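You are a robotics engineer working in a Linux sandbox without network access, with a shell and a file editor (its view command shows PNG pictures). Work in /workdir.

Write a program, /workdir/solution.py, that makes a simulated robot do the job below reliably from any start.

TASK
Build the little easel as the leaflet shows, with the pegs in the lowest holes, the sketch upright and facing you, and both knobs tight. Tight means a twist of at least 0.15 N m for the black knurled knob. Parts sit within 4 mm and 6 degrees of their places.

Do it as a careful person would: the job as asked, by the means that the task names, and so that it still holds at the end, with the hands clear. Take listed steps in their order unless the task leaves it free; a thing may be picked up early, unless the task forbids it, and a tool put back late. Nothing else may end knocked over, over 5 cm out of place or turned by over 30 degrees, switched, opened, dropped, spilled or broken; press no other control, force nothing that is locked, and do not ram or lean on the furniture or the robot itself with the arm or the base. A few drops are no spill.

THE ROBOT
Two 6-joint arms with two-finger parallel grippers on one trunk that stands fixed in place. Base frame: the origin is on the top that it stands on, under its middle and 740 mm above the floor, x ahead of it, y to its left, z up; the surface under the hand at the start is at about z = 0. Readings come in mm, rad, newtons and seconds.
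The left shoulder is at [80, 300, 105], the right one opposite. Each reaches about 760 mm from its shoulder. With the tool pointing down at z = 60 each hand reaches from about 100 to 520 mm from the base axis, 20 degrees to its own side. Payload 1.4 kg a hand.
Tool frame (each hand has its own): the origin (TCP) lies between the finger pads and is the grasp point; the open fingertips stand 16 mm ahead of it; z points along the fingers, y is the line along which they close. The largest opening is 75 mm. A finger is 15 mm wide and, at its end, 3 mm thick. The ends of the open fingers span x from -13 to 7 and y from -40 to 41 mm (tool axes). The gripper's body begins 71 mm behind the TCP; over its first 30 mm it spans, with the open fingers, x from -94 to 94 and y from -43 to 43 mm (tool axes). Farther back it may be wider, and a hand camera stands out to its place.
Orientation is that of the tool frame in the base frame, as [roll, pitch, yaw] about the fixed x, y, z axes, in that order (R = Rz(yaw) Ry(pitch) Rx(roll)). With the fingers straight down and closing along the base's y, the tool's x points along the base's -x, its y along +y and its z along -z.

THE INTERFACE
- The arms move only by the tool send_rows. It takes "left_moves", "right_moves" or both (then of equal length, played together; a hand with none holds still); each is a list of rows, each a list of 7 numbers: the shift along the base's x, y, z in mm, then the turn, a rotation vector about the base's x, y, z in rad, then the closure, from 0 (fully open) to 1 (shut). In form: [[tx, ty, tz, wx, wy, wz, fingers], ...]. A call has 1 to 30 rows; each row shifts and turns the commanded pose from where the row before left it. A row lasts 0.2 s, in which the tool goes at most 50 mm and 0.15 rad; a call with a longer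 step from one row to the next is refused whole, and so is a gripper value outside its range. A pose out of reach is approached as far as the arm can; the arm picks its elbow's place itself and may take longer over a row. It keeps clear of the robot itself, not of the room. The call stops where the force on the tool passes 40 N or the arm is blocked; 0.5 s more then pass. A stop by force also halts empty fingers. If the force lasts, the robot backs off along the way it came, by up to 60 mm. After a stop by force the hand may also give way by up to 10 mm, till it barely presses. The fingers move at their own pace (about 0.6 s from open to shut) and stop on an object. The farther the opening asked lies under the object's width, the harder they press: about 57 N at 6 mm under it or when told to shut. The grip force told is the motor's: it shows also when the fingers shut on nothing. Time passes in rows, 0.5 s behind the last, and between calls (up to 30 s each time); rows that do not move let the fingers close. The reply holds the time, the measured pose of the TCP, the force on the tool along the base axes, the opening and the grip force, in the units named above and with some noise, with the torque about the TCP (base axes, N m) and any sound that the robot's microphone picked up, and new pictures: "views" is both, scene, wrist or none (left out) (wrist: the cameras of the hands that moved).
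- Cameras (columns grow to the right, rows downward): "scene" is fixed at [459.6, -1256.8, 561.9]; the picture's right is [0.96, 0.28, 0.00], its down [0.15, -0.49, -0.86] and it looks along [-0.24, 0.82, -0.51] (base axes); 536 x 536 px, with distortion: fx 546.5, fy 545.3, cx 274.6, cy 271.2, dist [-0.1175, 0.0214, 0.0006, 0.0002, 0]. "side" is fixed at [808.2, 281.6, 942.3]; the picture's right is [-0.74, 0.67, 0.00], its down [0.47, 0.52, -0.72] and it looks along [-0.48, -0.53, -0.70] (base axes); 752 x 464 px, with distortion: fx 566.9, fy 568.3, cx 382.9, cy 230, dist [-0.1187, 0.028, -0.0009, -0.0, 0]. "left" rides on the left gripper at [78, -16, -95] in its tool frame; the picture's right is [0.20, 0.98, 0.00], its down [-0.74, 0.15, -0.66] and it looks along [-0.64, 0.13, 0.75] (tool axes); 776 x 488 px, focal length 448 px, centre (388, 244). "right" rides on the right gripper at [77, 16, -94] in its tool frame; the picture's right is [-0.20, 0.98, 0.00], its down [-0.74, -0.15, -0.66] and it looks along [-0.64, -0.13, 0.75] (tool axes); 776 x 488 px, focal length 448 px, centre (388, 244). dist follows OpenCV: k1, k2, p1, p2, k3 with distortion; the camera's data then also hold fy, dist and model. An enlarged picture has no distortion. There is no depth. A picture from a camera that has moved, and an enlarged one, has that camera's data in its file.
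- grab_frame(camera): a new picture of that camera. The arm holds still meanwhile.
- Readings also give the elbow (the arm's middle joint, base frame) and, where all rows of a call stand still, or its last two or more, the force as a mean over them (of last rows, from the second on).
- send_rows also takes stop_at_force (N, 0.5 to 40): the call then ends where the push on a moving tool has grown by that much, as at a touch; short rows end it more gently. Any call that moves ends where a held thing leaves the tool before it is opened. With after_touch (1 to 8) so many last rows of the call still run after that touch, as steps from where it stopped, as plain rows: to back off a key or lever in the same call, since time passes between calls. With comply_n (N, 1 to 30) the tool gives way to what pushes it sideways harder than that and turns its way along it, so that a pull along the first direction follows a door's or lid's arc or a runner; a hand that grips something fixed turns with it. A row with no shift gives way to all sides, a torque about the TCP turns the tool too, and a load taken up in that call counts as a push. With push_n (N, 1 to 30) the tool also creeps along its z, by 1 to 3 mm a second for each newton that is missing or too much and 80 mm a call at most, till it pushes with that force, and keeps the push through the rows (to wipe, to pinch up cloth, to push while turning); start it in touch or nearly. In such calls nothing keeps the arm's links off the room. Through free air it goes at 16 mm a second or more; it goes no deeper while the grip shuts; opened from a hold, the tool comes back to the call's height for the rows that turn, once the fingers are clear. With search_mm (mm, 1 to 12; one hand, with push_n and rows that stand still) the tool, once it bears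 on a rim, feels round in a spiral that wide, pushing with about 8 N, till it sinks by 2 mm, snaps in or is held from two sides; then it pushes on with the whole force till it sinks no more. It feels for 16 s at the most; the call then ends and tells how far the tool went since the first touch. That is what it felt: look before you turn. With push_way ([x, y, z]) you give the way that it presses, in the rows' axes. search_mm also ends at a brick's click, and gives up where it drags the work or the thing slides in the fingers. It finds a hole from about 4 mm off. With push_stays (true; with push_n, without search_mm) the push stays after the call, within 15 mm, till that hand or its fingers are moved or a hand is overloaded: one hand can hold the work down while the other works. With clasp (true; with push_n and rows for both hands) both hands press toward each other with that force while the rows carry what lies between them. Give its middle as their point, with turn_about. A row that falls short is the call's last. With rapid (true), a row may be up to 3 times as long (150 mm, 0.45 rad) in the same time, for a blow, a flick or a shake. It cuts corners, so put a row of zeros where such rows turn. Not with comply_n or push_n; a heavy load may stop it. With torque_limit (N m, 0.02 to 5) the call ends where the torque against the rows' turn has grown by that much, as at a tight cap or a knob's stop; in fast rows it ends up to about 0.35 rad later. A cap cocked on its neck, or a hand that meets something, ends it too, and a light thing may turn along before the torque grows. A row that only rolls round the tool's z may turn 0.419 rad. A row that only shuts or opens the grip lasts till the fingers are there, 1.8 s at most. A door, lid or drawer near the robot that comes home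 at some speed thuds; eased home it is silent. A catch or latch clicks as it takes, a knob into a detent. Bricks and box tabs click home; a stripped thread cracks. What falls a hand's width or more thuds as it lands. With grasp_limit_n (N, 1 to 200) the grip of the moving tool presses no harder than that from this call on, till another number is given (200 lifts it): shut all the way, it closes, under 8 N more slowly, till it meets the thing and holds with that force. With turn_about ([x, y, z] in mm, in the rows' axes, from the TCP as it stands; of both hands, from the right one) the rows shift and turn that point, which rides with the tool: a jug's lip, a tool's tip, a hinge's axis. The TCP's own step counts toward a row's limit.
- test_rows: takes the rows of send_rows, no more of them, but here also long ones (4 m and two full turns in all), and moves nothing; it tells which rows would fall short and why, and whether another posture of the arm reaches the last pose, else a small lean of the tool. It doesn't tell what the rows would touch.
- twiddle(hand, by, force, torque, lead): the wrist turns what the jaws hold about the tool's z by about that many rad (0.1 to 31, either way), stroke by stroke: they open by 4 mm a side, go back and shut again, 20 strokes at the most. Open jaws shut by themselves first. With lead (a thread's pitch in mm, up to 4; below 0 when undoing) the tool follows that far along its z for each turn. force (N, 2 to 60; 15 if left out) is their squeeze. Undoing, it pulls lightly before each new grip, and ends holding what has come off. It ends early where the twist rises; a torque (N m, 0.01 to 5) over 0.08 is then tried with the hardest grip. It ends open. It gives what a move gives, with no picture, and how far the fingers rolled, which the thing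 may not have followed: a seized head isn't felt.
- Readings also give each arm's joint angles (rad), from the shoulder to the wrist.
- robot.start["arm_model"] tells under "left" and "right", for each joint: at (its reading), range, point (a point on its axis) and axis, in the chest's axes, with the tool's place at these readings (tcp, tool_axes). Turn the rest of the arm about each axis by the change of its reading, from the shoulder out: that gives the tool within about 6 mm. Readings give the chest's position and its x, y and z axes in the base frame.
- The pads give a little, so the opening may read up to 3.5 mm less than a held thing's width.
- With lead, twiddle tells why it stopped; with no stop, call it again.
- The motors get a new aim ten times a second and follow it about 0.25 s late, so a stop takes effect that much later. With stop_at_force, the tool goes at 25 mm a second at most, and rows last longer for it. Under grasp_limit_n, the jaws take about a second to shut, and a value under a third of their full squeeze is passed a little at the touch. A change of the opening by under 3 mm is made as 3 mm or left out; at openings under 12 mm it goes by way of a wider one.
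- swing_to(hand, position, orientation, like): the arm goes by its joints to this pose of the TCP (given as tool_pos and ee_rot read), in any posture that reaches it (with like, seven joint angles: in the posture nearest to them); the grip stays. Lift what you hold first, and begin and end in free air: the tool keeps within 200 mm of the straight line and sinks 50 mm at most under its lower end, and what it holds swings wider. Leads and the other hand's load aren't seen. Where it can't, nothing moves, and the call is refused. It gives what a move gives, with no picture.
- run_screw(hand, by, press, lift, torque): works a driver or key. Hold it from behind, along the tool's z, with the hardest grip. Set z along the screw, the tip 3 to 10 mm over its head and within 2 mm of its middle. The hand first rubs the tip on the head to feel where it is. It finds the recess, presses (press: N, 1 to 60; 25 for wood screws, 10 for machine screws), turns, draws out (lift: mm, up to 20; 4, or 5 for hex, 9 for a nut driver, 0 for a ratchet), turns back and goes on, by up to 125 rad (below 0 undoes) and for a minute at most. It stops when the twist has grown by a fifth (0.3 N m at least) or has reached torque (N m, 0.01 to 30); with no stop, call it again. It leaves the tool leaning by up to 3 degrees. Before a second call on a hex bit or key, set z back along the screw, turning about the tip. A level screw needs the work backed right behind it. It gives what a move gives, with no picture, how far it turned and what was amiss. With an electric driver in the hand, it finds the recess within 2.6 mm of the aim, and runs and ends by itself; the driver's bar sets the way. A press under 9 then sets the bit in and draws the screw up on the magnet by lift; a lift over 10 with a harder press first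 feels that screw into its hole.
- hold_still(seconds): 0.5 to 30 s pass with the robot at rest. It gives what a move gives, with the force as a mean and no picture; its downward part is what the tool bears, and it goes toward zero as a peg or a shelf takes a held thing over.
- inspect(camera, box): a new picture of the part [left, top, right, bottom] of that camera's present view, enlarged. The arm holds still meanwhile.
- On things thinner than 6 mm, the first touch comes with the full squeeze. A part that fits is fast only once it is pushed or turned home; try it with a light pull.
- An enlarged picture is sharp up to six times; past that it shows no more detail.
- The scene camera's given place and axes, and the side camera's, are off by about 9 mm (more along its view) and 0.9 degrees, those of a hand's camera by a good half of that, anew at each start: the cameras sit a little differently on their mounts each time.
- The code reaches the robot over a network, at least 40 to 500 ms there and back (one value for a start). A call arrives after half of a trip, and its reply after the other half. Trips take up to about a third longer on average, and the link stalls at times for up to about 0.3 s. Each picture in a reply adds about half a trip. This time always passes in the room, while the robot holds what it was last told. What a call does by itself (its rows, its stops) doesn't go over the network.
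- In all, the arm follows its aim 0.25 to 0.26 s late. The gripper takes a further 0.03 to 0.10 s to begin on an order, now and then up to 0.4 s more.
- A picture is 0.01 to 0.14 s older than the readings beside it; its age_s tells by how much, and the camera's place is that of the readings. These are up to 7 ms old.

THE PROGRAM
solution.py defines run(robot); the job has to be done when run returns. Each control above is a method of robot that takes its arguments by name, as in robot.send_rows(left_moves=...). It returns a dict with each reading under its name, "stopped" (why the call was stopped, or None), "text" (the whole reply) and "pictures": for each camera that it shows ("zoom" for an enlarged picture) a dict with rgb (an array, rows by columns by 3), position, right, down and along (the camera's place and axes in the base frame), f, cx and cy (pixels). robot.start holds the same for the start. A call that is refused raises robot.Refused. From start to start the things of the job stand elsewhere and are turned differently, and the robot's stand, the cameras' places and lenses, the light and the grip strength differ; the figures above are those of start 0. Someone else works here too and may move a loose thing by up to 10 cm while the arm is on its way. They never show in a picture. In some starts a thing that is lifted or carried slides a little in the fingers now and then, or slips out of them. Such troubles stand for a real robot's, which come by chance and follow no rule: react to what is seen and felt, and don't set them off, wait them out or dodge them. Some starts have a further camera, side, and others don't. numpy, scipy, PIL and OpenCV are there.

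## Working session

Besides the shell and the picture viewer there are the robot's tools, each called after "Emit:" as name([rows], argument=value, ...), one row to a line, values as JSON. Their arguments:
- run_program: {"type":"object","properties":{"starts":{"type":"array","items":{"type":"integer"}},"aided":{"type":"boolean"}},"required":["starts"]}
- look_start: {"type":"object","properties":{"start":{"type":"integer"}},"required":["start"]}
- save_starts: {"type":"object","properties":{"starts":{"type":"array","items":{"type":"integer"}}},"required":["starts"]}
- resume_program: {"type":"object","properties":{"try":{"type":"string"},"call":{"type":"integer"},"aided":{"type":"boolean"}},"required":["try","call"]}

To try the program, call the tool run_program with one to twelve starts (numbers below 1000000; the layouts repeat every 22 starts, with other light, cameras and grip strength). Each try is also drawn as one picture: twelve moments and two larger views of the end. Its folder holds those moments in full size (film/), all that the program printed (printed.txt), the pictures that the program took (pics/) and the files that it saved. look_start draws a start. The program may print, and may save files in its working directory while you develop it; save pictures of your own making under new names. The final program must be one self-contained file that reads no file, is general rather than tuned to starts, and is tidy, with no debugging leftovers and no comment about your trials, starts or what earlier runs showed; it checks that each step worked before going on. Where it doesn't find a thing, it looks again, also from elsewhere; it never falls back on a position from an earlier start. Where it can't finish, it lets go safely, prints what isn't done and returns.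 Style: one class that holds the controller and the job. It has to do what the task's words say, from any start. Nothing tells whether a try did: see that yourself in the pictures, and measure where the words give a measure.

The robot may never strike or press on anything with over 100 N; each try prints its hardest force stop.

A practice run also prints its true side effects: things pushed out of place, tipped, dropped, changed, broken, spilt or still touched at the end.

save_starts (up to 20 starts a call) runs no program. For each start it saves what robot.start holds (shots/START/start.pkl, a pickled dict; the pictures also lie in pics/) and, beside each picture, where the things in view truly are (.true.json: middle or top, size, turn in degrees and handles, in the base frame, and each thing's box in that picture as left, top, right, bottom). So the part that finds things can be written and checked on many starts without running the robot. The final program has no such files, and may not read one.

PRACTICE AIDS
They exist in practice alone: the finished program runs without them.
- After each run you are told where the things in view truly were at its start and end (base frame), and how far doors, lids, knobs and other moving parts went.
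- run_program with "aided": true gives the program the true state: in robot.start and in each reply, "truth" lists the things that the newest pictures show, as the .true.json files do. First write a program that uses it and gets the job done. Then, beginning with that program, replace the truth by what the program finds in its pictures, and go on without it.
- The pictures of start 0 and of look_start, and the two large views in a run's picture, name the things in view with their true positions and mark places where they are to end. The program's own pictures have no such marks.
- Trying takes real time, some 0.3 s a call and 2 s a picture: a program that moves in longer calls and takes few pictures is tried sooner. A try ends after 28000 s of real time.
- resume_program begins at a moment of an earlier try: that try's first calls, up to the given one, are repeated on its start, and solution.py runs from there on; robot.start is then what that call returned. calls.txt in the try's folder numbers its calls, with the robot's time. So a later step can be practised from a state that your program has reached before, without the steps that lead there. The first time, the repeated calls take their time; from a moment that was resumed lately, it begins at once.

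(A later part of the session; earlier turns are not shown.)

```bash
cd /workdir && sed -n 1,420p job.py
```

```text
from core import *


class Job(Core):
    def __init__(self, robot):
        super().__init__(robot)
        self.current = self.spot = self.origin = None
        self.calibrated = self.retrying = False
        self.mends = dict.fromkeys(ORDER, 0)
        self.tight = set()
        self.see_fingers(make_view(robot.start["pictures"]["right"]) | {"camera": "right"})
        self.spread_to(0)

    # ------------------------------------------------------------ finding

    def seek(self, view):
        """Refines the known things from a view, and seeks the lost ones in it."""
        self.orient(view)
        self.study(view, self.known())
        for name in PARTS:
            if name in self.lost and name != "leaflet":
                if self.study(view, [name]).get(name, 0) > 0.85 or name not in STOWED and self.find(view, name):
                    del self.lost[name]
            if "holder" in self.lost:
                break

    def survey(self, pan):
        """Looks over the table, stretch by stretch, till nothing is lost."""
        for q in SURVEY[[1, 0, 2, 3, 4]]:
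            q = q + np.radians([pan + heading(self.pose("holder")), 0, 0, 0, 0, 0])
            if self.lost and self.clearance(q, self.obstacles(), self.width, self.carried())[0] > 20:
                self.travel(chain(q)[6], 35)
                self.seek(self.picture("right"))
            if "holder" in self.lost:
                break
            if "leaflet" in self.lost:
                self.find_leaflet()

    def pursue(self):
        """Looks for lost things round where they were last seen."""
        for name, attempt in product(PARTS, range(3)):
            if self.lost.get(name) is not None:
                area = corners(-130, 130, -130, 130, 0, 20) + self.lost[name] * [1, 1, 0]
                self.behold(area, Z + np.r_[self.random.normal(size=2), 0] * attempt / 3)
                if attempt == 2 and name in self.lost:
                    self.lost[name] = None

    def behold(self, points, toward, skip=()):
        """Looks at these points of the room from about that side."""
        self.withdraw()
        self.travel(self.viewpoint(points, toward, skip), 35)
        self.seek(self.picture("right"))

    def calibrate(self):
        """Sees the things from several sides, which shows where the cameras are and how the arm errs."""
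        for camera in list(self.fixed):
            before = self.cover.copy(), dict(self.local)
            view = self.picture(camera, np.r_[self.outline("plinth"), self.outline("holder")])
            self.orient(view)
            shares = self.study(view, self.known())
            if sum(share > 0.75 for share in shares.values()) < max(len(shares) / 2, 2):
                self.cover, self.local = before
                self.fixed.remove(camera)
        for name, angle in (("plinth", 0), ("plinth", 120), ("holder", -60)):
            self.behold(self.outline(name), apply(turn(Z, angle), [0.6, 0, 1]), [name])
        self.find_leaflet()
        self.calibrated = True

    def regard(self, name):
        """Looks at a part with every camera; gives the shares of its edges that they show."""
        names = self.company(name)
        looks = [self.look(names)] + [self.look(names, camera, self.outline(name)) for camera in self.fixed]
        return [shares[name] for shares in looks if name in shares]

    def confirm(self, name):
        """Looks at a part from up to three sides. It is lost if they show that it is not there."""
        shares = []
        for _ in range(3):
            self.loosen(name, 0.5)
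            toward = Z + np.r_[self.random.normal(size=2), 0] * (1 if self.parent[name] else 0.3)
            self.withdraw()
            self.travel(self.viewpoint(self.outline(name), toward, [name]), 35)
            shares += self.regard(name)
            if max(shares, default=0) > 0.75:
                return
        if max(shares, default=1) < SEEN and not self.pinned(name):
            self.lose(name)

    def lose(self, name):
        self.lost[name] = self.outline(name).mean(0)
        raise Setback(f"the {name} is not where it was")

    def miss(self, looks):
        """Gives up for lost a loose thing that these looks clearly do not show, nor a closer one."""
        for name in PARTS:
            best = max((shares[name] for shares in looks if name in shares), default=1)
            if best < 0.4 and self.parent[name] is None and name not in ("holder", "leaflet") and not self.retrying:
                if not any(self.look([name], camera, self.outline(name)).get(name, 0) > 0.7 for camera in self.fixed):
                    self.lose(name)

    def review(self):
        """Checks with the fixed cameras that the loose things still lie where they did."""
        points = np.concatenate([self.outline(name) for name in ["plinth"] + ORDER])
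        self.miss([self.look(self.known(), camera, points) for camera in self.fixed])

    def locate(self):
        """Seeks what is lost, ever less strictly: round where it was, and all over the table."""
        for pan, self.lenience in ((0, 0), (35, 0), (14, 0.05), (-14, 0.1), (0, 0.16), (45, 0.16)):
            self.pursue()
            if set(self.lost) - {"leaflet"}:
                self.survey(pan)
        if set(self.lost) - {"leaflet"}:
            raise Failure(f"nowhere to be seen: {', '.join(self.lost)}")

    # ------------------------------------------------------------ planning

    def mounted(self, name):
        return self.parent[name] == HOSTS[name] and name not in self.lost

    def pinned(self, name):
        """Whether a part is on, and held there by one that came later."""
        return self.mounted(name) and any(self.mounted(other) for other in PINNED_BY.get(name, ()))

    def seat(self, name):
        """Where a part belongs, going by the parts that carry it."""
        if name in BARS:
            level = np.clip(self.pose(name)[2, 3], SEATS[name][2, 3], 225)
            a, b = (apply(self.local[f"upright {i}"], level * Z) for i in (1, 2))
            return self.pose("plinth") @ flat(*(a + b)[:2] / 2, np.degrees(np.arctan2(a[0] - b[0], b[1] - a[1]))) @ SEATS[name]
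        T = self.pose(HOSTS[name]) @ inv(SEATS.get(HOSTS[name], np.eye(4))) @ SEATS[name]
        if name in KNOBS:
            return T @ shift(*apply(inv(T) @ self.pose(f"upright {name[-1]}"), 231 * Z)[:2])
        return T

    def options(self, name):
        """A part's grasps in all its alike turns, with their costs."""
        cost, G = map(np.array, zip(*GRASPS[kind(name)]))
        return np.repeat(cost[:, None], len(alike(name)), axis=1), alike(name) @ G[:, None]

    def pick_strain(self, name, T, G, cost, obstacles):
        """The cost of each grasp for taking a part from this pose, or for putting it there."""
        tool, width = (T @ G).reshape(-1, 4, 4), WIDTHS[kind(name)] + 14
        cost = cost.ravel() + np.where((tool[:, 2, 2] < -0.3) & (np.abs(tool[:, 2, 1]) < 0.3), 0, np.inf)
        poses = np.stack([tool, tool @ shift(z=-45), shift(z=40) @ tool], axis=1)
        if obstacles is not None:
            screens = [planes for solids, _, _ in obstacles for planes in solids]
            top = apply(T, WIRES[kind(name)]).mean(0) + 12 * Z
            cost += sum(4 * behind((poses[:, i] @ MOUNT)[:, :3, 3], top, screens, -8) for i in (0, 1))
        return self.strain(poses, obstacles, width, cost).reshape(G.shape[:-2])

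    def seat_strain(self, name, G, cost, plinth):
        """The cost of each grasp for bringing a part to its seat, with the plinth at this pose."""
        placed = {"plinth": plinth} | {other: plinth @ SEATS[other] for other in ORDER[:ORDER.index(name)]}
        seat, lead, width = plinth @ SEATS[name], LEADS[kind(name)], WIDTHS[kind(name)]
        tool = G.reshape(-1, 4, 4)
        poses = np.stack([seat @ tool, seat @ shift(z=lead.entry + lead.clear + 14) @ tool, seat @ tool @ shift(z=-30)], axis=1)
        return self.strain(poses, self.obstacles([name], placed), width + 8, cost.ravel()).reshape(cost.shape)

    def floor_room(self, name, poses):
        """For each pose of a part, how near it comes to other things on the table, or to the table's edge."""
        others = [self.outline(other) for other in PARTS if not self.rides(other, name)]
        points = np.concatenate(others + [skin(corners(-50, 50, -100, 100, 0, 5) + STAND, 15)])
        local = np.einsum("nji,nmj->nmi", poses[:, :3, :3], points[points[:, 2] < 32] - poses[:, None, :3, 3])
        low, high = WIRES[kind(name)].min(0), WIRES[kind(name)].max(0)
        room = (np.abs(local - (low + high) / 2) - (high - low) / 2).max(2).min(1)
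        forward = (inv(self.pose("holder")) @ poses)[:, 0] @ np.c_[corners(*np.c_[low, high].ravel()), np.ones(8)].T
        beyond = forward.max(1) - 320
        return np.minimum(room, np.maximum(30 - beyond / 2, -beyond) if name == "plinth" else 10 - beyond)

    def plan(self, name):
        """How to take a part: the grasp, and its alike turn for the seat or else a spot where to take it anew."""
        T, (cost, G) = self.pose(name), self.options(name)
        obstacles = self.obstacles([name])
        picks = self.pick_strain(name, T, G, cost, obstacles)
        seats = self.seat_strain(name, G, 0 * cost, self.pose("plinth"))
        way = np.abs(joints(T @ G)[:, :, None] - joints(self.pose("plinth") @ SEATS[name] @ G)[:, None]).sum(-1)
        total = picks[:, :, None] + seats[:, None] + 0.15 * way
        if np.isfinite(total.min()):
            i, a, b = np.unravel_index(total.argmin(), total.shape)
            return G[i, a], G[i, a] @ inv(G[i, b]), None
        first, second = ([i for i in np.argsort(c, axis=None)[:24] if np.isfinite(c.flat[i])] for c in (picks, seats + cost))
        if not first or not second:
            raise Setback(f"no grasp on the {name} suits")
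        first, second = ((G.reshape(-1, 4, 4)[index], c.flat[index]) for index, c in ((first, picks), (second, seats + cost)))
        if kind(name) == "brace":
            first = first[0], first[1] + 3 * (first[0][:, :3, 1] @ second[0][0, :3, 1] < 0)
        lying = shift(-T[0, 3], -T[1, 3], -self.outline(name)[:, 2].min()) @ T
        spots = np.array([flat(*STAND[:2], pan) @ flat(reach, 0, yaw) @ lying
                          for reach in range(220, 501, 30) for pan in range(-78, 71, 8) for yaw in range(0, 360, 15)])
        spots = spots[(inv(self.pose("holder")) @ spots)[:, 0, 3] > 0]
        room = self.floor_room(name, spots)
        spots, rough = spots[room > 18], 50 / room[room > 18]
        rough += (np.linalg.norm(spots[:, :2, 3] - T[:2, 3], axis=1) + np.linalg.norm(spots[:, :2, 3] - self.pose("plinth")[:2, 3], axis=1)) / 400
        base = rough + sum(self.pick_strain(name, spots[:, None] @ g, np.eye(4)[None, None].repeat(len(spots), 0).repeat(len(g), 1),
                                            np.tile(c, (len(spots), 1)), None).min(1) for g, c in (first, second))
        best = np.inf, None, None
        for number, i in enumerate(np.argsort(base)[:400]):
            if base[i] < best[0] - 1 - number / 15:
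                down, up = (self.pick_strain(name, spots[i], g, c, obstacles) for g, c in (first, second))
                best = min(best, (rough[i] + down.min() + up.min(), first[0][down.argmin()], spots[i]), key=lambda item: item[0])
        if best[1] is None:
            raise Setback(f"there is no spot to take the {name} anew")
        return best[1], np.eye(4), best[2]

    # ------------------------------------------------------------ taking and leaving

    def company(self, name, T=None):
        """A part, after the big things near it that help to place it in a picture."""
        at = (self.pose(name) if T is None else T)[:3, 3]
        near = [other for other in ("plinth", "holder", "upright 1", "upright 2", "ledge", "sketch", "clamp", "rail")
                if other != name and other not in self.lost and np.linalg.norm(self.outline(other) - at, axis=1).min() < 130]
        return near + [name]

    def expect(self, name, names, needed=SEEN):
        """Looks at things, among them a part that has to be where it is thought to be."""
        shares = self.look(names)
        if shares.get(name, 1) < needed:
            if self.parent[name] is None:
                self.lose(name)
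            raise Setback(f"the {name} does not show as it should")
        self.miss([shares])

    def reach(self, name, G, width, spare=14):
        """Brings the open fingers round a part."""
        goal = self.pose(name) @ G
        mm, degrees = gap(self.pose("hand"), goal)
        if mm < 45 and self.pose("hand")[:3, 1] @ goal[:3, 1] > 0.98 and self.width > width + 3:
            self.aim = self.reading
            self.follow([between(self.pose("hand"), goal, share) for share in np.linspace(0, 1, int(max(mm, degrees) / 5) + 2)[1:]])
            self.look(self.company(name))
        else:
            self.withdraw()
            self.spread_to(width + spare)
            self.travel(shift(z=15) @ goal @ shift(z=-45))
            self.expect(name, self.known(), SEEN if self.retrying or self.parent[name] else 0.75)
            self.go(self.pose(name) @ G @ shift(z=-22))
            self.expect(name, self.company(name))
            if spare < 10:
                self.settle(self.pose(name) @ G @ shift(z=-12), 0.9, 4)
            self.go(self.pose(name) @ G, 8)
        self.settle(self.pose(name) @ G, 1.3)

    def shut(self, name, width):
        if not -4.5 < self.grip(0, 25 if width == WIDTHS["trough"] else 200) - width < 2:
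            raise Setback(f"the fingers missed the {name}")

    def take(self, name, G, turned):
        """Takes a part, which then lies between the pads, and lifts it."""
        self.reach(name, G, WIDTHS[kind(name)])
        self.shut(name, WIDTHS[kind(name)])
        self.attach(name, "hand")
        A = adjoint(G) * spread([0.5, 2, 0.5], [1.5, 1, 1.5])
        self.cover[self.slot[name], self.slot[name]] += A @ A.T
        A = adjoint(inv(G))
        self.absorb("hand", name, inv(G), A.T @ np.diag(spread([30, 0.3, 30], [0.5, 30, 0.5]) ** -2) @ A)
        self.attach(name, "hand", turned)
        self.origin = self.pose(name)
        if not self.engaged(name):
            self.go(shift(z=40) @ self.pose("hand"), 10)

    def holding(self, name, T):
        """The tool's pose that has the held part at this pose."""
        return T @ inv(self.local[name])

    def check_hold(self, name, slip):
        """Allows for a slip of the held part."""
        if self.width < WIDTHS[kind(name)] - 4.5:
            raise Setback(f"the {name} has slipped out")
        self.loosen(name, slip)

    def withdraw(self):
        """Draws the open fingers back while they are near anything, or round it."""
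        for _ in range(2):
            T = self.pose("hand")
            goals = [T @ shift(z=-35), T @ shift(z=-55), shift(z=25) @ T @ shift(z=-35), shift(z=45) @ T]
            q = joints(np.array([between(T, goal, share) for goal in goals for share in np.linspace(0, 1, 6)]))
            room = np.minimum(*(self.clearance(q, self.obstacles(), width, self.carried(), 15.0) for width in (0, self.width)))
            room = np.where(self.slack(q) > min(self.slack(q[0]), 0) - 1, room, -20).reshape(len(goals), -1)
            merit = room[:, -1] - room[0, 0] + 3 * (room.min(1) - room[0, 0]) - [0, 1, 3, 5]
            if room[0, 0] > 9 or merit.max() < 1:
                return
            self.go(goals[merit.argmax()])

    def put_down(self, name, spot):
        self.travel(self.holding(name, shift(z=25) @ spot))
        self.check_hold(name, 0.25)
        self.miss([self.look(self.known())])
        self.go(self.holding(name, shift(z=3) @ spot))
        self.settle(self.holding(name, shift(z=3) @ spot), 1.5, 1)
        self.follow([self.holding(name, shift(z=-2) @ spot)], 3)
        T = self.pose(name)
        self.relax()
        self.grip(WIDTHS[kind(name)] + 10)
        self.lay(name, shift(*(T - spot)[:2, 3]) @ spot, 2, 2)
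        self.look(self.company(name))

    def fetch(self, name):
        """Gets a part into the hand so that it can be brought to its seat."""
        for _ in range(3):
            if self.parent[name] != "hand":
                G, turned, self.spot = self.plan(name)
                self.take(name, G, turned)
            if self.spot is None:
                return
            self.put_down(name, self.spot)
        raise Setback(f"the {name} cannot be taken as its seat needs")

    # ------------------------------------------------------------ fitting

    def off_seat(self, name):
        d = untwist(inv(self.seat(name)) @ self.pose(name))
        return np.r_[d[:3], np.degrees(d[3:])]

    def engaged(self, name):
        """Whether a part has found its way in."""
        off, lead = self.off_seat(name), LEADS[kind(name)]
        higher_end = off[2] + max(abs(np.radians(off[3])) * lead.corner[1] - 2, 0)
        return -8 < higher_end < lead.entry - (lead.rise + depth_of(lead)) / 2 and np.hypot(*off[:2]) < 4

    def sits(self, name):
        off = self.off_seat(name)
        return off[2] < (2 if kind(name) == "peg" else 2.8) and np.hypot(*off[:2]) < 3.5 and np.hypot(*off[3:5]) < 6

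    def look_at_seat(self, name, all_round=False, slip=0.05):
        """Looks at the held part and at where it goes, with the hand's camera or with all."""
        top = self.seat(name) @ shift(z=np.clip(self.off_seat(name)[2], 0, LEADS[kind(name)].entry))
        points = np.r_[apply(top, corners(-30, 30, -30, 30, -50, 30)), self.outline(name)]
        self.check_hold(name, slip)
        names = self.company(name, top)
        looks = [self.look(names)]
        if all_round or name == "sketch" or min(looks[0].values(), default=0) < SEEN:
            looks += [self.look(names, camera, points) for camera in self.fixed]
        for carrier in ("plinth", "hand"):
            if max([shares[other] for shares in looks for other in shares if self.rides(other, carrier)], default=1) < SEEN:
                raise Setback(f"the {name} and the easel do not show as they should")

    def hover(self, name, pose):
        """Brings the held part to a pose, seen from its seat, by what the cameras show."""
        tip = self.local[name][:3, 3]
        self.go(self.holding(name, self.seat(name) @ pose), 10)
        for number in range(3):
            self.settle(self.holding(name, self.seat(name) @ pose), 1.0, 2, tip)
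            self.look_at_seat(name, number == 0)
            miss = (inv(self.seat(name)) @ self.pose(name) - pose)[:3, 3]
            self.log("hover", name, miss)
            if np.linalg.norm(miss * [1, 1, 0.6]) < 1.5:
                break
        self.settle(self.holding(name, self.seat(name) @ pose), 1.0, 1, tip)

    def lead(self, name, way, pace):
        """Moves the held part along a way like that of lead_in, and allows for what its touch may have shifted."""
        seat = self.seat(name)
        self.follow([pressing(self.holding(name, seat @ pose), apply(seat @ pose, point), -seat[:3, 2], depth)
                     for pose, depth, point in way], pace)
        self.jolt()

    def jolt(self):
        """Allows for what a touch may have shifted on the easel."""
        self.loosen("plinth", 0.15)
        for other in self.load("plinth"):
            self.loosen(other, 0.1 if kind(other) in ("trough", "brace", "plinth") else 0.4)
        self.bind()

    def bind(self):
        """Takes in that the uprights run through the holes of the bars that are on."""
        for (name, (height, play)), (number, y) in product(BARS.items(), enumerate(POSTS, 1)):
            if self.mounted(name):
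                T, hole = self.relation(f"upright {number}", name)[0], np.array([0, y, height])
                A = adjoint(frame(-hole))[:2] / play
                self.absorb(f"upright {number}", name, shift(*-apply(T, hole)[:2]) @ T, A.T @ A)

    def push_home(self, name):
        """Pushes a part that has found its way in down to its seat, wiggling it where it sticks."""
        before, stalls = np.inf, 0
        floor = shift(z=9 * (name == "clamp" and not self.mends[name]))
        for _ in range(12):
            now = inv(self.seat(name) @ floor) @ self.pose(name)
            left = now[2, 3]
            stalls += left > before - 2
            if left < 1.4 + 0.6 * stalls or stalls > 3 or not self.engaged(name):
                break
            before, goal = left, frame(now[:3, 3] * max(1 - LEADS[kind(name)].stroke / left, 0))
            wiggle, way = 0.7 * stalls + (kind(name) == "peg"), []
            for share in np.arange(1, 13) / 12:
                aside = wiggle * (share < 1) * np.array([np.cos(4 * np.pi * share), np.sin(4 * np.pi * share)])
                pose = frame(between(now, goal, share)[:3, 3], between(now, goal, min(3 * share, 1))[:3, :3])
                way.append((floor @ shift(*aside) @ pose, 2 * (stalls > 0 or pose[2, 3] < 0.5), np.zeros(3)))
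            self.relax()
            self.lead(name, way, 6)
            self.look_at_seat(name, kind(name) == "ledge", 0.15)
            self.log("pushed", name, self.off_seat(name))

    def insert(self, name):
        """Leads the held part into its seat."""
        lead = LEADS[kind(name)]
        ways = [lead_in(name, (x, y)) for x in lead.sides for y in WAYS]
        tools = self.seat(name) @ np.array([[way[0][0], way[-3][0]] for way in ways]) @ inv(self.local[name])
        cost = self.strain(tools, self.obstacles(), self.width)
        if not np.isfinite(cost.min()):
            cost = self.strain(tools)
        if not np.isfinite(cost.min()) and kind(name) not in ("peg", "sketch"):
            self.spot = self.origin
            raise Setback(f"the {name} lies askew in the fingers")
        if lead.rise:
            cost += [20 * (way[0][2] @ inv(self.local[name])[:3, 2] < 0) for way in ways]
        ways = [ways[i] for i in np.argsort(cost) if cost[i] <= cost.min() + 10]
        self.log("ways", cost)
        above = self.seat(name) @ shift(z=lead.clear + 14) @ ways[0][0][0]
        self.travel(self.holding(name, above))
        self.look_at_seat(name, True, 0.25)
        if lead.clear:
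            self.settle(self.holding(name, self.seat(name) @ shift(z=lead.clear + 8) @ ways[0][0][0]), 2, 2, self.local[name][:3, 3])
        for attempt in range(8):
            aside = shift(*self.random.normal(size=2) * min(attempt / 3, 1))
            way = [(aside @ pose, depth, point) for pose, depth, point in ways[attempt % len(ways)]]
            self.hover(name, way[0][0])
            self.lead(name, way[1:], 2.5)
            self.look_at_seat(name, bool(lead.rise), 0.15)
            self.log("led in", name, self.off_seat(name))
            if self.engaged(name):
```

```bash
cd /workdir && sed -n 420,819p job.py
```

```text
            if self.engaged(name):
                return
            self.relax()
            self.follow([self.holding(name, self.seat(name) @ shift(z=lead.entry + 5))], 6)
        raise Setback(f"the {name} does not go in")

    def release(self, name):
        """Lets go of a part in its seat and sees whether it stays there."""
        left = max(self.off_seat(name)[2], 0)
        T = inv(self.pose(HOSTS[name])) @ self.seat(name) @ shift(z=left / 2)
        if kind(name) != "peg":
            self.relax()
        self.grip(WIDTHS[kind(name)] + 10)
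        self.believe(name, HOSTS[name], T, spread([1, 1, 2 + left / 2], 1.5))
        self.jolt()
        self.go(self.pose("hand") @ shift(z=-40))
        if max(self.regard(name), default=0) < 0.75:
            self.confirm(name)

    def mount_part(self, name):
        self.fetch(name)
        if name in KNOBS:
            span, start = self.sweep(name, inv(self.local[name]))
            self.attach(name, "hand", turn(Z, -start))
        if not self.engaged(name):
            self.insert(name)
        self.push_home(name)
        if not self.engaged(name):
            raise Setback(f"the {name} has come out again")
        if name in KNOBS:
            self.swing(name, inv(self.local[name]), 0, -span, 8)
        self.release(name)

    def mend(self, name):
        """Has a second look at a part that seems not to sit right, and helps it home."""
        self.confirm(name)
        if self.sits(name):
            return
        self.mends[name] += 1
        self.log("MEND", name, self.off_seat(name))
        if kind(name) == "peg":
            self.nudge(name, 55 * Z, -Z, self.off_seat(name)[2] + 1)
        elif name == "clamp" and (self.mends[name] != 3 or self.pinned(name)):
            beside = apply(self.relation("clamp", "sketch")[0], 100 * Z)[0] - 19
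            way = -X * np.copysign(1, beside) * (-1 if self.mends[name] == 2 and abs(beside) < 1.5 else 1)
            self.nudge("sketch", 15 * Y + 58 * Z - 3 * way, way, 3.2 + 0.58 * abs(beside))
            self.loosen(name)
        elif not self.pinned(name):
            return self.mount_part(name)
        self.regard(name)

    def poke(self, name, point, way, end=None):
        """The tool's pose on a part for pushing a point of it along a way, and on to a pose, with the shut fingers."""
        T = self.pose(name)
        R = Rotation.random(12000, random_state=self.random).as_matrix()
        R = R[R[:, :, 2] @ way > (0.57 if kind(name) == "peg" else 0.34)]
        tips = R @ corners(-7, 4.5, -3.3, 3.3, 16, 16).T
        ahead = way @ tips
        weight = np.exp(ahead - ahead.max(1, keepdims=True))
        touch = (tips * weight[:, None]).sum(2) / weight.sum(1, keepdims=True)
        G = np.tile(np.eye(4), (len(R), 1, 1))
        G[:, :3] = np.concatenate([R, (point - touch - np.outer(ahead.max(1) - touch @ way, way))[:, :, None]], axis=2)
        poses = np.stack([T @ frame(6 * way) @ G, T @ frame(-10 * way) @ G @ shift(z=-25)], axis=1)
        cost = 2 * (1 - R[:, :, 2] @ way) + 0.15 * np.abs(joints(T @ G) - self.angles()).sum(1)
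        if end is not None:
            poses = np.stack([poses[:, 1], T @ G], axis=1)
            cost = self.strain((end @ G)[:, None], cost=cost)
        best = np.argsort(self.strain(poses, cost=cost))[:150]
        cost = self.strain(poses[best], self.obstacles([name]), 0, cost[best])
        if end is not None:
            cost = self.strain((end @ G[best])[:, None], self.obstacles([name], self.carrying(end)), 0, cost)
        if not np.isfinite(cost.min()):
            raise Setback(f"the fingertips cannot get at the {name}")
        return G[best[cost.argmin()]]

    def approach(self, name, G, way):
        """Brings the shut fingertips to just short of their place on a part."""
        self.withdraw()
        if self.width > 3 and self.grip(0) > 3:
            raise Setback("something is between the fingers")
        self.travel(self.pose(name) @ frame(-10 * way) @ G @ shift(z=-25))
        self.look(self.company(name))
        self.go(self.pose(name) @ frame(-6 * way) @ G, 10)
        self.settle(self.pose(name) @ frame(-6 * way) @ G, 2, 1, 16 * Z)

    def nudge(self, name, point, way, depth):
        """Pushes a point of a part that far along a way, both given in the part's axes."""
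        G = self.poke(name, point, way)
        self.approach(name, G, way)
        T = self.pose(name)
        self.follow([T @ G, pressing(T @ frame(depth * way) @ G, apply(T, point), T[:3, :3] @ way, 2)], 2.5)
        self.follow([T @ frame(-10 * way) @ G @ shift(z=-25)], 10)
        self.jolt()
        self.loosen(name)

    # ------------------------------------------------------------ the knobs
    # The wrist cannot point straight down this high, so it swings round the knob's axis instead of rolling.

    def sweep(self, name, G):
        """The widest swing round a knob that the tool can make in a grasp: how wide, and where it starts."""
        angles = np.arange(0, 360, 4)
        q = joints(np.array([[self.seat(name) @ turn(Z, angle) @ shift(z=up) @ G for up in (-THREAD, 5)] for angle in angles]))
        free = (self.clearance(q[:, 0], self.obstacles([name]), 42, far=8.0) > 3.5) & (self.slack(q).min(1) > 5)
        length, last = max((np.argmin(np.r_[np.roll(free[::-1], -i), False]), -i) for i in range(len(free)))
        if length < 6:
            raise Setback(f"the wrist cannot turn the {name}")
        return 4 * (length - 1), angles[last - 1]

    def swing(self, name, G, start, end, pace, **options):
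        """Swings the tool round a knob's axis, from one angle to another, once the fingers are where they are to be."""
        T = self.seat(name) @ shift(z=self.off_seat(name)[2])
        angles = np.linspace(start, end, int(abs(end - start) / pace) + 2)
        return self.send([self.aim] + [self.as_read(T @ turn(Z, angle) @ G) for angle in angles[1:]], 21, **options)

    def stroke(self, name, G, start, end, pace):
        """Grips a knob and turns it; tells whether it resisted."""
        before = self.pose("rail")
        self.spread_to(0)
        stopped = self.swing(name, G, start, end, pace, torque_limit=0.22)
        if not -4.5 < self.width - WIDTHS["knob"] < 2:
            raise Setback(f"the fingers missed the {name}")
        self.local[name] = self.local[name] @ shift(z=(end - start) / 360 * (self.off_seat(name)[2] > -THREAD))
        self.loosen(name, 0.2)
        self.log("stroke", name, start, end, stopped, round(self.off_seat(name)[2] + THREAD, 2))
        if stopped or pace < 8:
            A = adjoint(self.relation("plinth", name)[0])[:, 5] * 0.12
            self.cover[self.slot["plinth"], self.slot["plinth"]] += np.outer(A, A)
            self.jolt()
            self.look(self.company(name))
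        return bool(stopped) or wrap(heading(before) - heading(self.pose("rail"))) > 6

    def tighten(self, name):
        """Turns a knob in strokes till it lies on the rail and has resisted twice running."""
        self.current, resisted = name, 0
        for number in range(48):
            if number == 0 or resisted:
                (span, start), G = max(((self.sweep(name, G), G) for G in TWISTS), key=lambda item: item[0][0] - 15 * item[1][2, 2])
            if number % 4 == 0 or resisted:
                self.reach(name, inv(self.pose(name)) @ self.seat(name) @ shift(z=self.off_seat(name)[2]) @ turn(Z, start) @ G, 30)
            near = self.off_seat(name)[2] + THREAD < 1
            for first, last in pairwise(np.linspace(start, start - span, 3 if near else 2)):
                stopped = self.stroke(name, G, first, last, 5 if near else 8)
                if stopped:
                    break
            resisted = resisted + 1 if stopped and first == start else int(stopped)
            self.spread_to(42)
            if stopped:
                self.send([self.aim, self.reading @ shift(z=-35)], 15)
            else:
                self.swing(name, G, start - span, start, 8)
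            if resisted > (1 if near else 3):
                return self.tight.add(name)
        raise Setback(f"the {name} does not get tight")

    # ------------------------------------------------------------ turning the easel

    def carrying(self, T):
        """Where the easel's parts are if its plinth has this pose."""
        return {name: T @ self.relation("plinth", name)[0] for name in self.load("plinth")}

    def work_pose(self, names, front):
        """Where the plinth is to stand for these parts, with its front at about this angle to the arm."""
        now = self.pose("plinth")
        goals = []
        for reach in range(280, 391, 15):
            for pan in range(-32, 60, 4):
                x, y = (flat(*STAND[:2], pan) @ shift(reach))[:2, 3]
                goals += [(abs(reach - 340) / 50 + abs(more) / 8 + np.hypot(x - now[0, 3], y - now[1, 3]) / 100,
                           x, y, pan + front + more) for more in (-6, 0, 6)]
        goals = np.array(goals)
        poses = np.array([flat(*goal[1:]) for goal in goals])
        cost = goals[:, 0] + 50 / self.floor_room("plinth", poses).clip(0.1)
        best = np.inf, None
        for i in np.argsort(cost)[:90]:
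            if cost[i] < best[0] - 2.2 * len(names):
                grasps = [(name, *self.options(name)) for name in names]
                strain = min(cost for _, _, cost in self.holds(poses[i])) / 2
                if np.isfinite(strain):
                    strain += sum(self.seat_strain(name, G, c, poses[i]).min() for name, c, G in grasps)
                best = min(best, (cost[i] + strain, goals[i, 1:]), key=lambda item: item[0])
        if best[1] is None:
            raise Setback("there is no room to turn the easel")
        return best[1]

    def ways_to(self, goal):
        """Rows of poses that take the plinth to a place and heading, each with a cost that grows near other things."""
        now = self.pose("plinth")
        start = np.array([*now[:2, 3], goal[2] + wrap(heading(now) - goal[2] - 60) + 60])
        share, ways = np.linspace(0, 1, 21)[:, None], []
        for attempt in range(60):
            aside = self.random.normal(size=3) * [1, 1, 0.3] * np.sqrt(attempt) * 7
            way = np.array([flat(*pose) for pose in start + share * (goal - start) + 4 * share * (1 - share) * aside])
            least = (self.floor_room("plinth", way) + 30 * (1 - share[:, 0]) ** 8).min()
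            ways.append((0.6 * max(18 - least, 0) + np.abs(aside).sum() / 60, way))
        return sorted(ways, key=lambda item: item[0])

    def haul(self, goal):
        """The part to hold, the grasp and the poses that take the easel as far toward a goal as one hold can."""
        best = np.inf, None
        for number, (rough, way) in enumerate(self.ways_to(goal)):
            if rough + number / 6 - 14 < best[0] and rough < 25:
                worst = 0
                for step, T in enumerate(way[::4]):
                    holds = self.holds(T)
                    worst = np.maximum(worst, [cost for _, _, cost in holds])
                    if not np.isfinite(worst.min()):
                        break
                    if step:
                        best = min(best, (rough + worst.min() - 4 * step, (*holds[worst.argmin()][:2], way[:4 * step + 1])),
                                   key=lambda item: item[0])
        return best[1]

    def holds(self, T):
        """The ways to hold the easel with its plinth at this pose: the part held, the grasp and its cost."""
        holds = []
        for name in [name for name in ORDER[1:3] if self.mounted(name)] or ["plinth"]:
            width, spare, grasps = HANDLES[kind(name)]
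            cost, G = map(np.array, zip(*grasps))
            placed = self.carrying(T)
            poses = np.stack([placed[name] @ G, placed[name] @ G @ shift(z=-40)], axis=1)
            holds += zip([name] * len(G), G, self.strain(poses, self.obstacles([name], placed), width + spare, cost))
        return holds

    def slide(self, goal):
        """Slides the easel, in as many holds as it takes, to a place and heading."""
        for _ in range(5):
            mm, degrees = gap(self.pose("plinth"), flat(*goal))
            haul = (mm > 18 or degrees > 5) and self.haul(goal)
            if not haul:
                return
            name, G, way = haul
            width, spare, _ = HANDLES[kind(name)]
            self.log("slide", name, len(way), goal, G[:3, 3])
            self.reach(name, G, width, spare)
            self.shut(name, width)
            self.attach("plinth", "hand")
            self.follow([self.holding("plinth", T) for T in way[1:]], 10)
            lag = inv(self.pose("plinth")) @ way[-1]
            self.follow([self.holding("plinth", way[-1] @ between(np.eye(4), lag, 0.8))], 8)
            T = self.pose("plinth")
            self.relax()
            self.grip(width + spare)
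            self.believe("plinth", None, flat(*T[:2, 3], heading(T)), spread([5, 5, 0.3], [0.1, 0.1, 3]))
            self.go(self.pose("hand") @ shift(z=-45))
            self.look(["plinth"] + self.company("plinth")[:-1])

    def askew(self, T):
        """By how many degrees, clockwise, a plinth at this pose has to turn to face the robot."""
        return wrap(heading(T) - np.degrees(np.arctan2(-T[1, 3], -T[0, 3])) - 140) + 140

    def swivelled(self, pivot, angle):
        """The poses through which the plinth goes as it turns clockwise about one of its points."""
        return np.array([self.pose("plinth") @ about(pivot, turn(Z, -part)) for part in range(0, angle + 1, 5)])

    def best_shove(self):
        """The push that best turns the easel toward the robot: the tool's pose on it, point, way, pivot and angle."""
        options = []
        for (point, way, pivot), angle in product(SHOVES, (15, 30, 45, 60)):
            poses = self.swivelled(pivot, angle)
            room = self.floor_room("plinth", poses)
            cost = (abs(self.askew(poses[-1]) - 5) + 3 * np.clip(35 - room[2:], 0, None).max()
                    + abs(np.linalg.norm(poses[-1, :3, 3] - STAND) - 340) / 4)
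            if room.min() > min(room[0] - 4, 15):
                options.append((cost, np.array(point), way, pivot, angle))
        for _, point, way, pivot, angle in sorted(options, key=lambda option: option[0]):
            with suppress(Setback):
                return self.poke("plinth", point, way, self.swivelled(pivot, angle)[-1]), point, way, pivot, angle
        raise Setback("there is no room to turn the easel")

    def sight_easel(self):
        """Finds the easel, as one piece, after a push; tells whether a camera has shown it."""
        seen, names = False, self.load("plinth")
        for camera in ["right"] + self.fixed:
            view = self.picture(camera, None if camera == "right" else np.concatenate([self.outline(name) for name in names]))
            found = self.match(view, names)
            self.log("   easel", camera, round(found["share"], 2), found["pieces"], round(found["odds"], 1))
            if found["share"] > 0.75 and found["pieces"] > 30:
                self.accept(view, "plinth", found, 0.7, 0.3)
                seen = True
        return seen

    def face_robot(self):
        """Swivels the easel by pushes near its plinth's corners, with a look every 15 degrees, till it faces the robot."""
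        for _ in range(12):
            if self.askew(self.pose("plinth")) < ASKEW:
                return
            G, point, way, pivot, angle = self.best_shove()
            self.log("shove", pivot, angle, self.askew(self.pose("plinth")))
            self.approach("plinth", G, way)
            for _ in range(angle // 15):
                poses = self.swivelled(pivot, 15)
                stopped = self.follow([pressing(T @ G, apply(T, point), T[:3, :3] @ way, 7) for T in poses[1:]], 9)
                self.believe("plinth", None, between(poses[2], poses[3], 0.5), spread([6, 6, 0.3], [0.1, 0.1, 3]))
                seen = self.sight_easel()
                T, ahead = self.pose("plinth"), self.swivelled(pivot, 15)[-1:]
                self.log("shoved", np.round(untwist(inv(poses[0]) @ T) * [1, 1, 1, 57, 57, 57], 1), (inv(T) @ self.pose("hand") - G)[:3, 3])
                if (stopped or not seen or self.askew(T) < ASKEW or gap(self.pose("hand"), T @ G)[0] > 20
                        or self.floor_room("plinth", ahead)[0] < 12
                        or np.isinf(self.strain((ahead @ G)[None], self.obstacles(["plinth"], self.carrying(ahead[0])))[0])):
                    break
            self.go(frame(T[:3, :3] @ (-10 * way)) @ self.pose("hand") @ shift(z=-30))
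            if not seen:
                self.confirm("plinth")
        raise Setback("the easel does not come round to face the robot")

    # ------------------------------------------------------------ the whole job

    def make_room(self, name):
        """Slides the easel to where the arm can fit this part and those that follow."""
        names, front = next(stage for stage in STAGES if name in stage[0])
        T, (cost, G) = self.pose("plinth"), self.options(name)
        angle = wrap(heading(T) - np.degrees(np.arctan2(*(T[:3, 3] - STAND)[1::-1])) - front)
        if name == names[0] and front and abs(angle) > 12 or not np.isfinite(self.seat_strain(name, G, cost, T).min()):
            self.review()
            self.slide(self.work_pose(names[names.index(name):], front))

    def secure(self, name):
        """Mounts a part unless it is on, and sees to it that it sits."""
        self.current = name
        if not self.mounted(name):
            if not self.load():
                self.make_room(name)
            self.mount_part(name)
            self.retrying = False
        for _ in range(4):
            if not self.sits(name) and self.mends[name] < 4:
                self.mend(name)

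    def work(self):
        """Goes through all that is not done yet."""
        self.locate()
        if not self.calibrated:
            self.calibrate()
        for name in ORDER:
            self.secure(name)
        for name in KNOBS:
            if name not in self.tight:
                self.tighten(name)
        self.face_robot()
        self.jolt()
        for side in (1, -1):
            self.behold(np.r_[self.outline("plinth"), self.outline("rail")], self.pose("plinth")[:3, :3] @ [1, side, 1], self.load("plinth"))
        for name in ORDER:
            self.secure(name)

    def recover(self):
        """Gets the hand clear after a setback and finds out how things stand."""
        self.retrying = True
        self.send([], 1)
        for name in self.load()[:1]:
            if name == "plinth":
                T = self.pose(name)
                self.grip(self.width + 8)
                self.lay(name, flat(*T[:2, 3], heading(T)), 8, 5)
            elif self.width < WIDTHS[kind(name)] - 4.5:
                self.lost[name] = self.outline(name).mean(0)
                self.believe(name, HOSTS[name], inv(self.pose(HOSTS[name])) @ self.seat(name), spread([2, 2, 5], 2))
            elif self.engaged(name):
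                return self.release(name)
            else:
                self.loosen(name)
                self.go(shift(z=20) @ self.pose("hand") @ shift(z=-10))
        if not self.load():
            self.grip(min(self.width + 8, 75))
            self.withdraw()
        self.locate()
        self.jolt()
        self.confirm("plinth")
        if self.current and not self.load():
            self.confirm(self.current)

    def undone(self):
        return ([f"the {name} is not in its place" for name in ORDER if not (self.mounted(name) and self.sits(name))]
                + [f"the {name} is not tight" for name in KNOBS if name not in self.tight]
                + ["the sketch does not face the robot"] * bool(abs(self.askew(self.pose("plinth"))) > 40))

    def retreat(self):
        """Puts back what the hand holds, and takes the hand away from the work."""
        for name in self.load()[:1]:
            self.put_down(name, self.origin)
        self.withdraw()
        self.travel(chain(SURVEY[0])[6], 35)

    def run(self):
        for attempt in range(16):
            try:
                if attempt:
                    self.recover()
                self.work()
                break
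            except (Setback, ValueError, self.robot.Refused) as setback:
                print(f"setback: {setback}")
            except Failure as failure:
                print(failure)
                break
        try:
            self.retreat()
        except (Setback, self.robot.Refused) as setback:
            print(f"setback: {setback}")
        print("; ".join(self.undone()) or "the easel is built")
```

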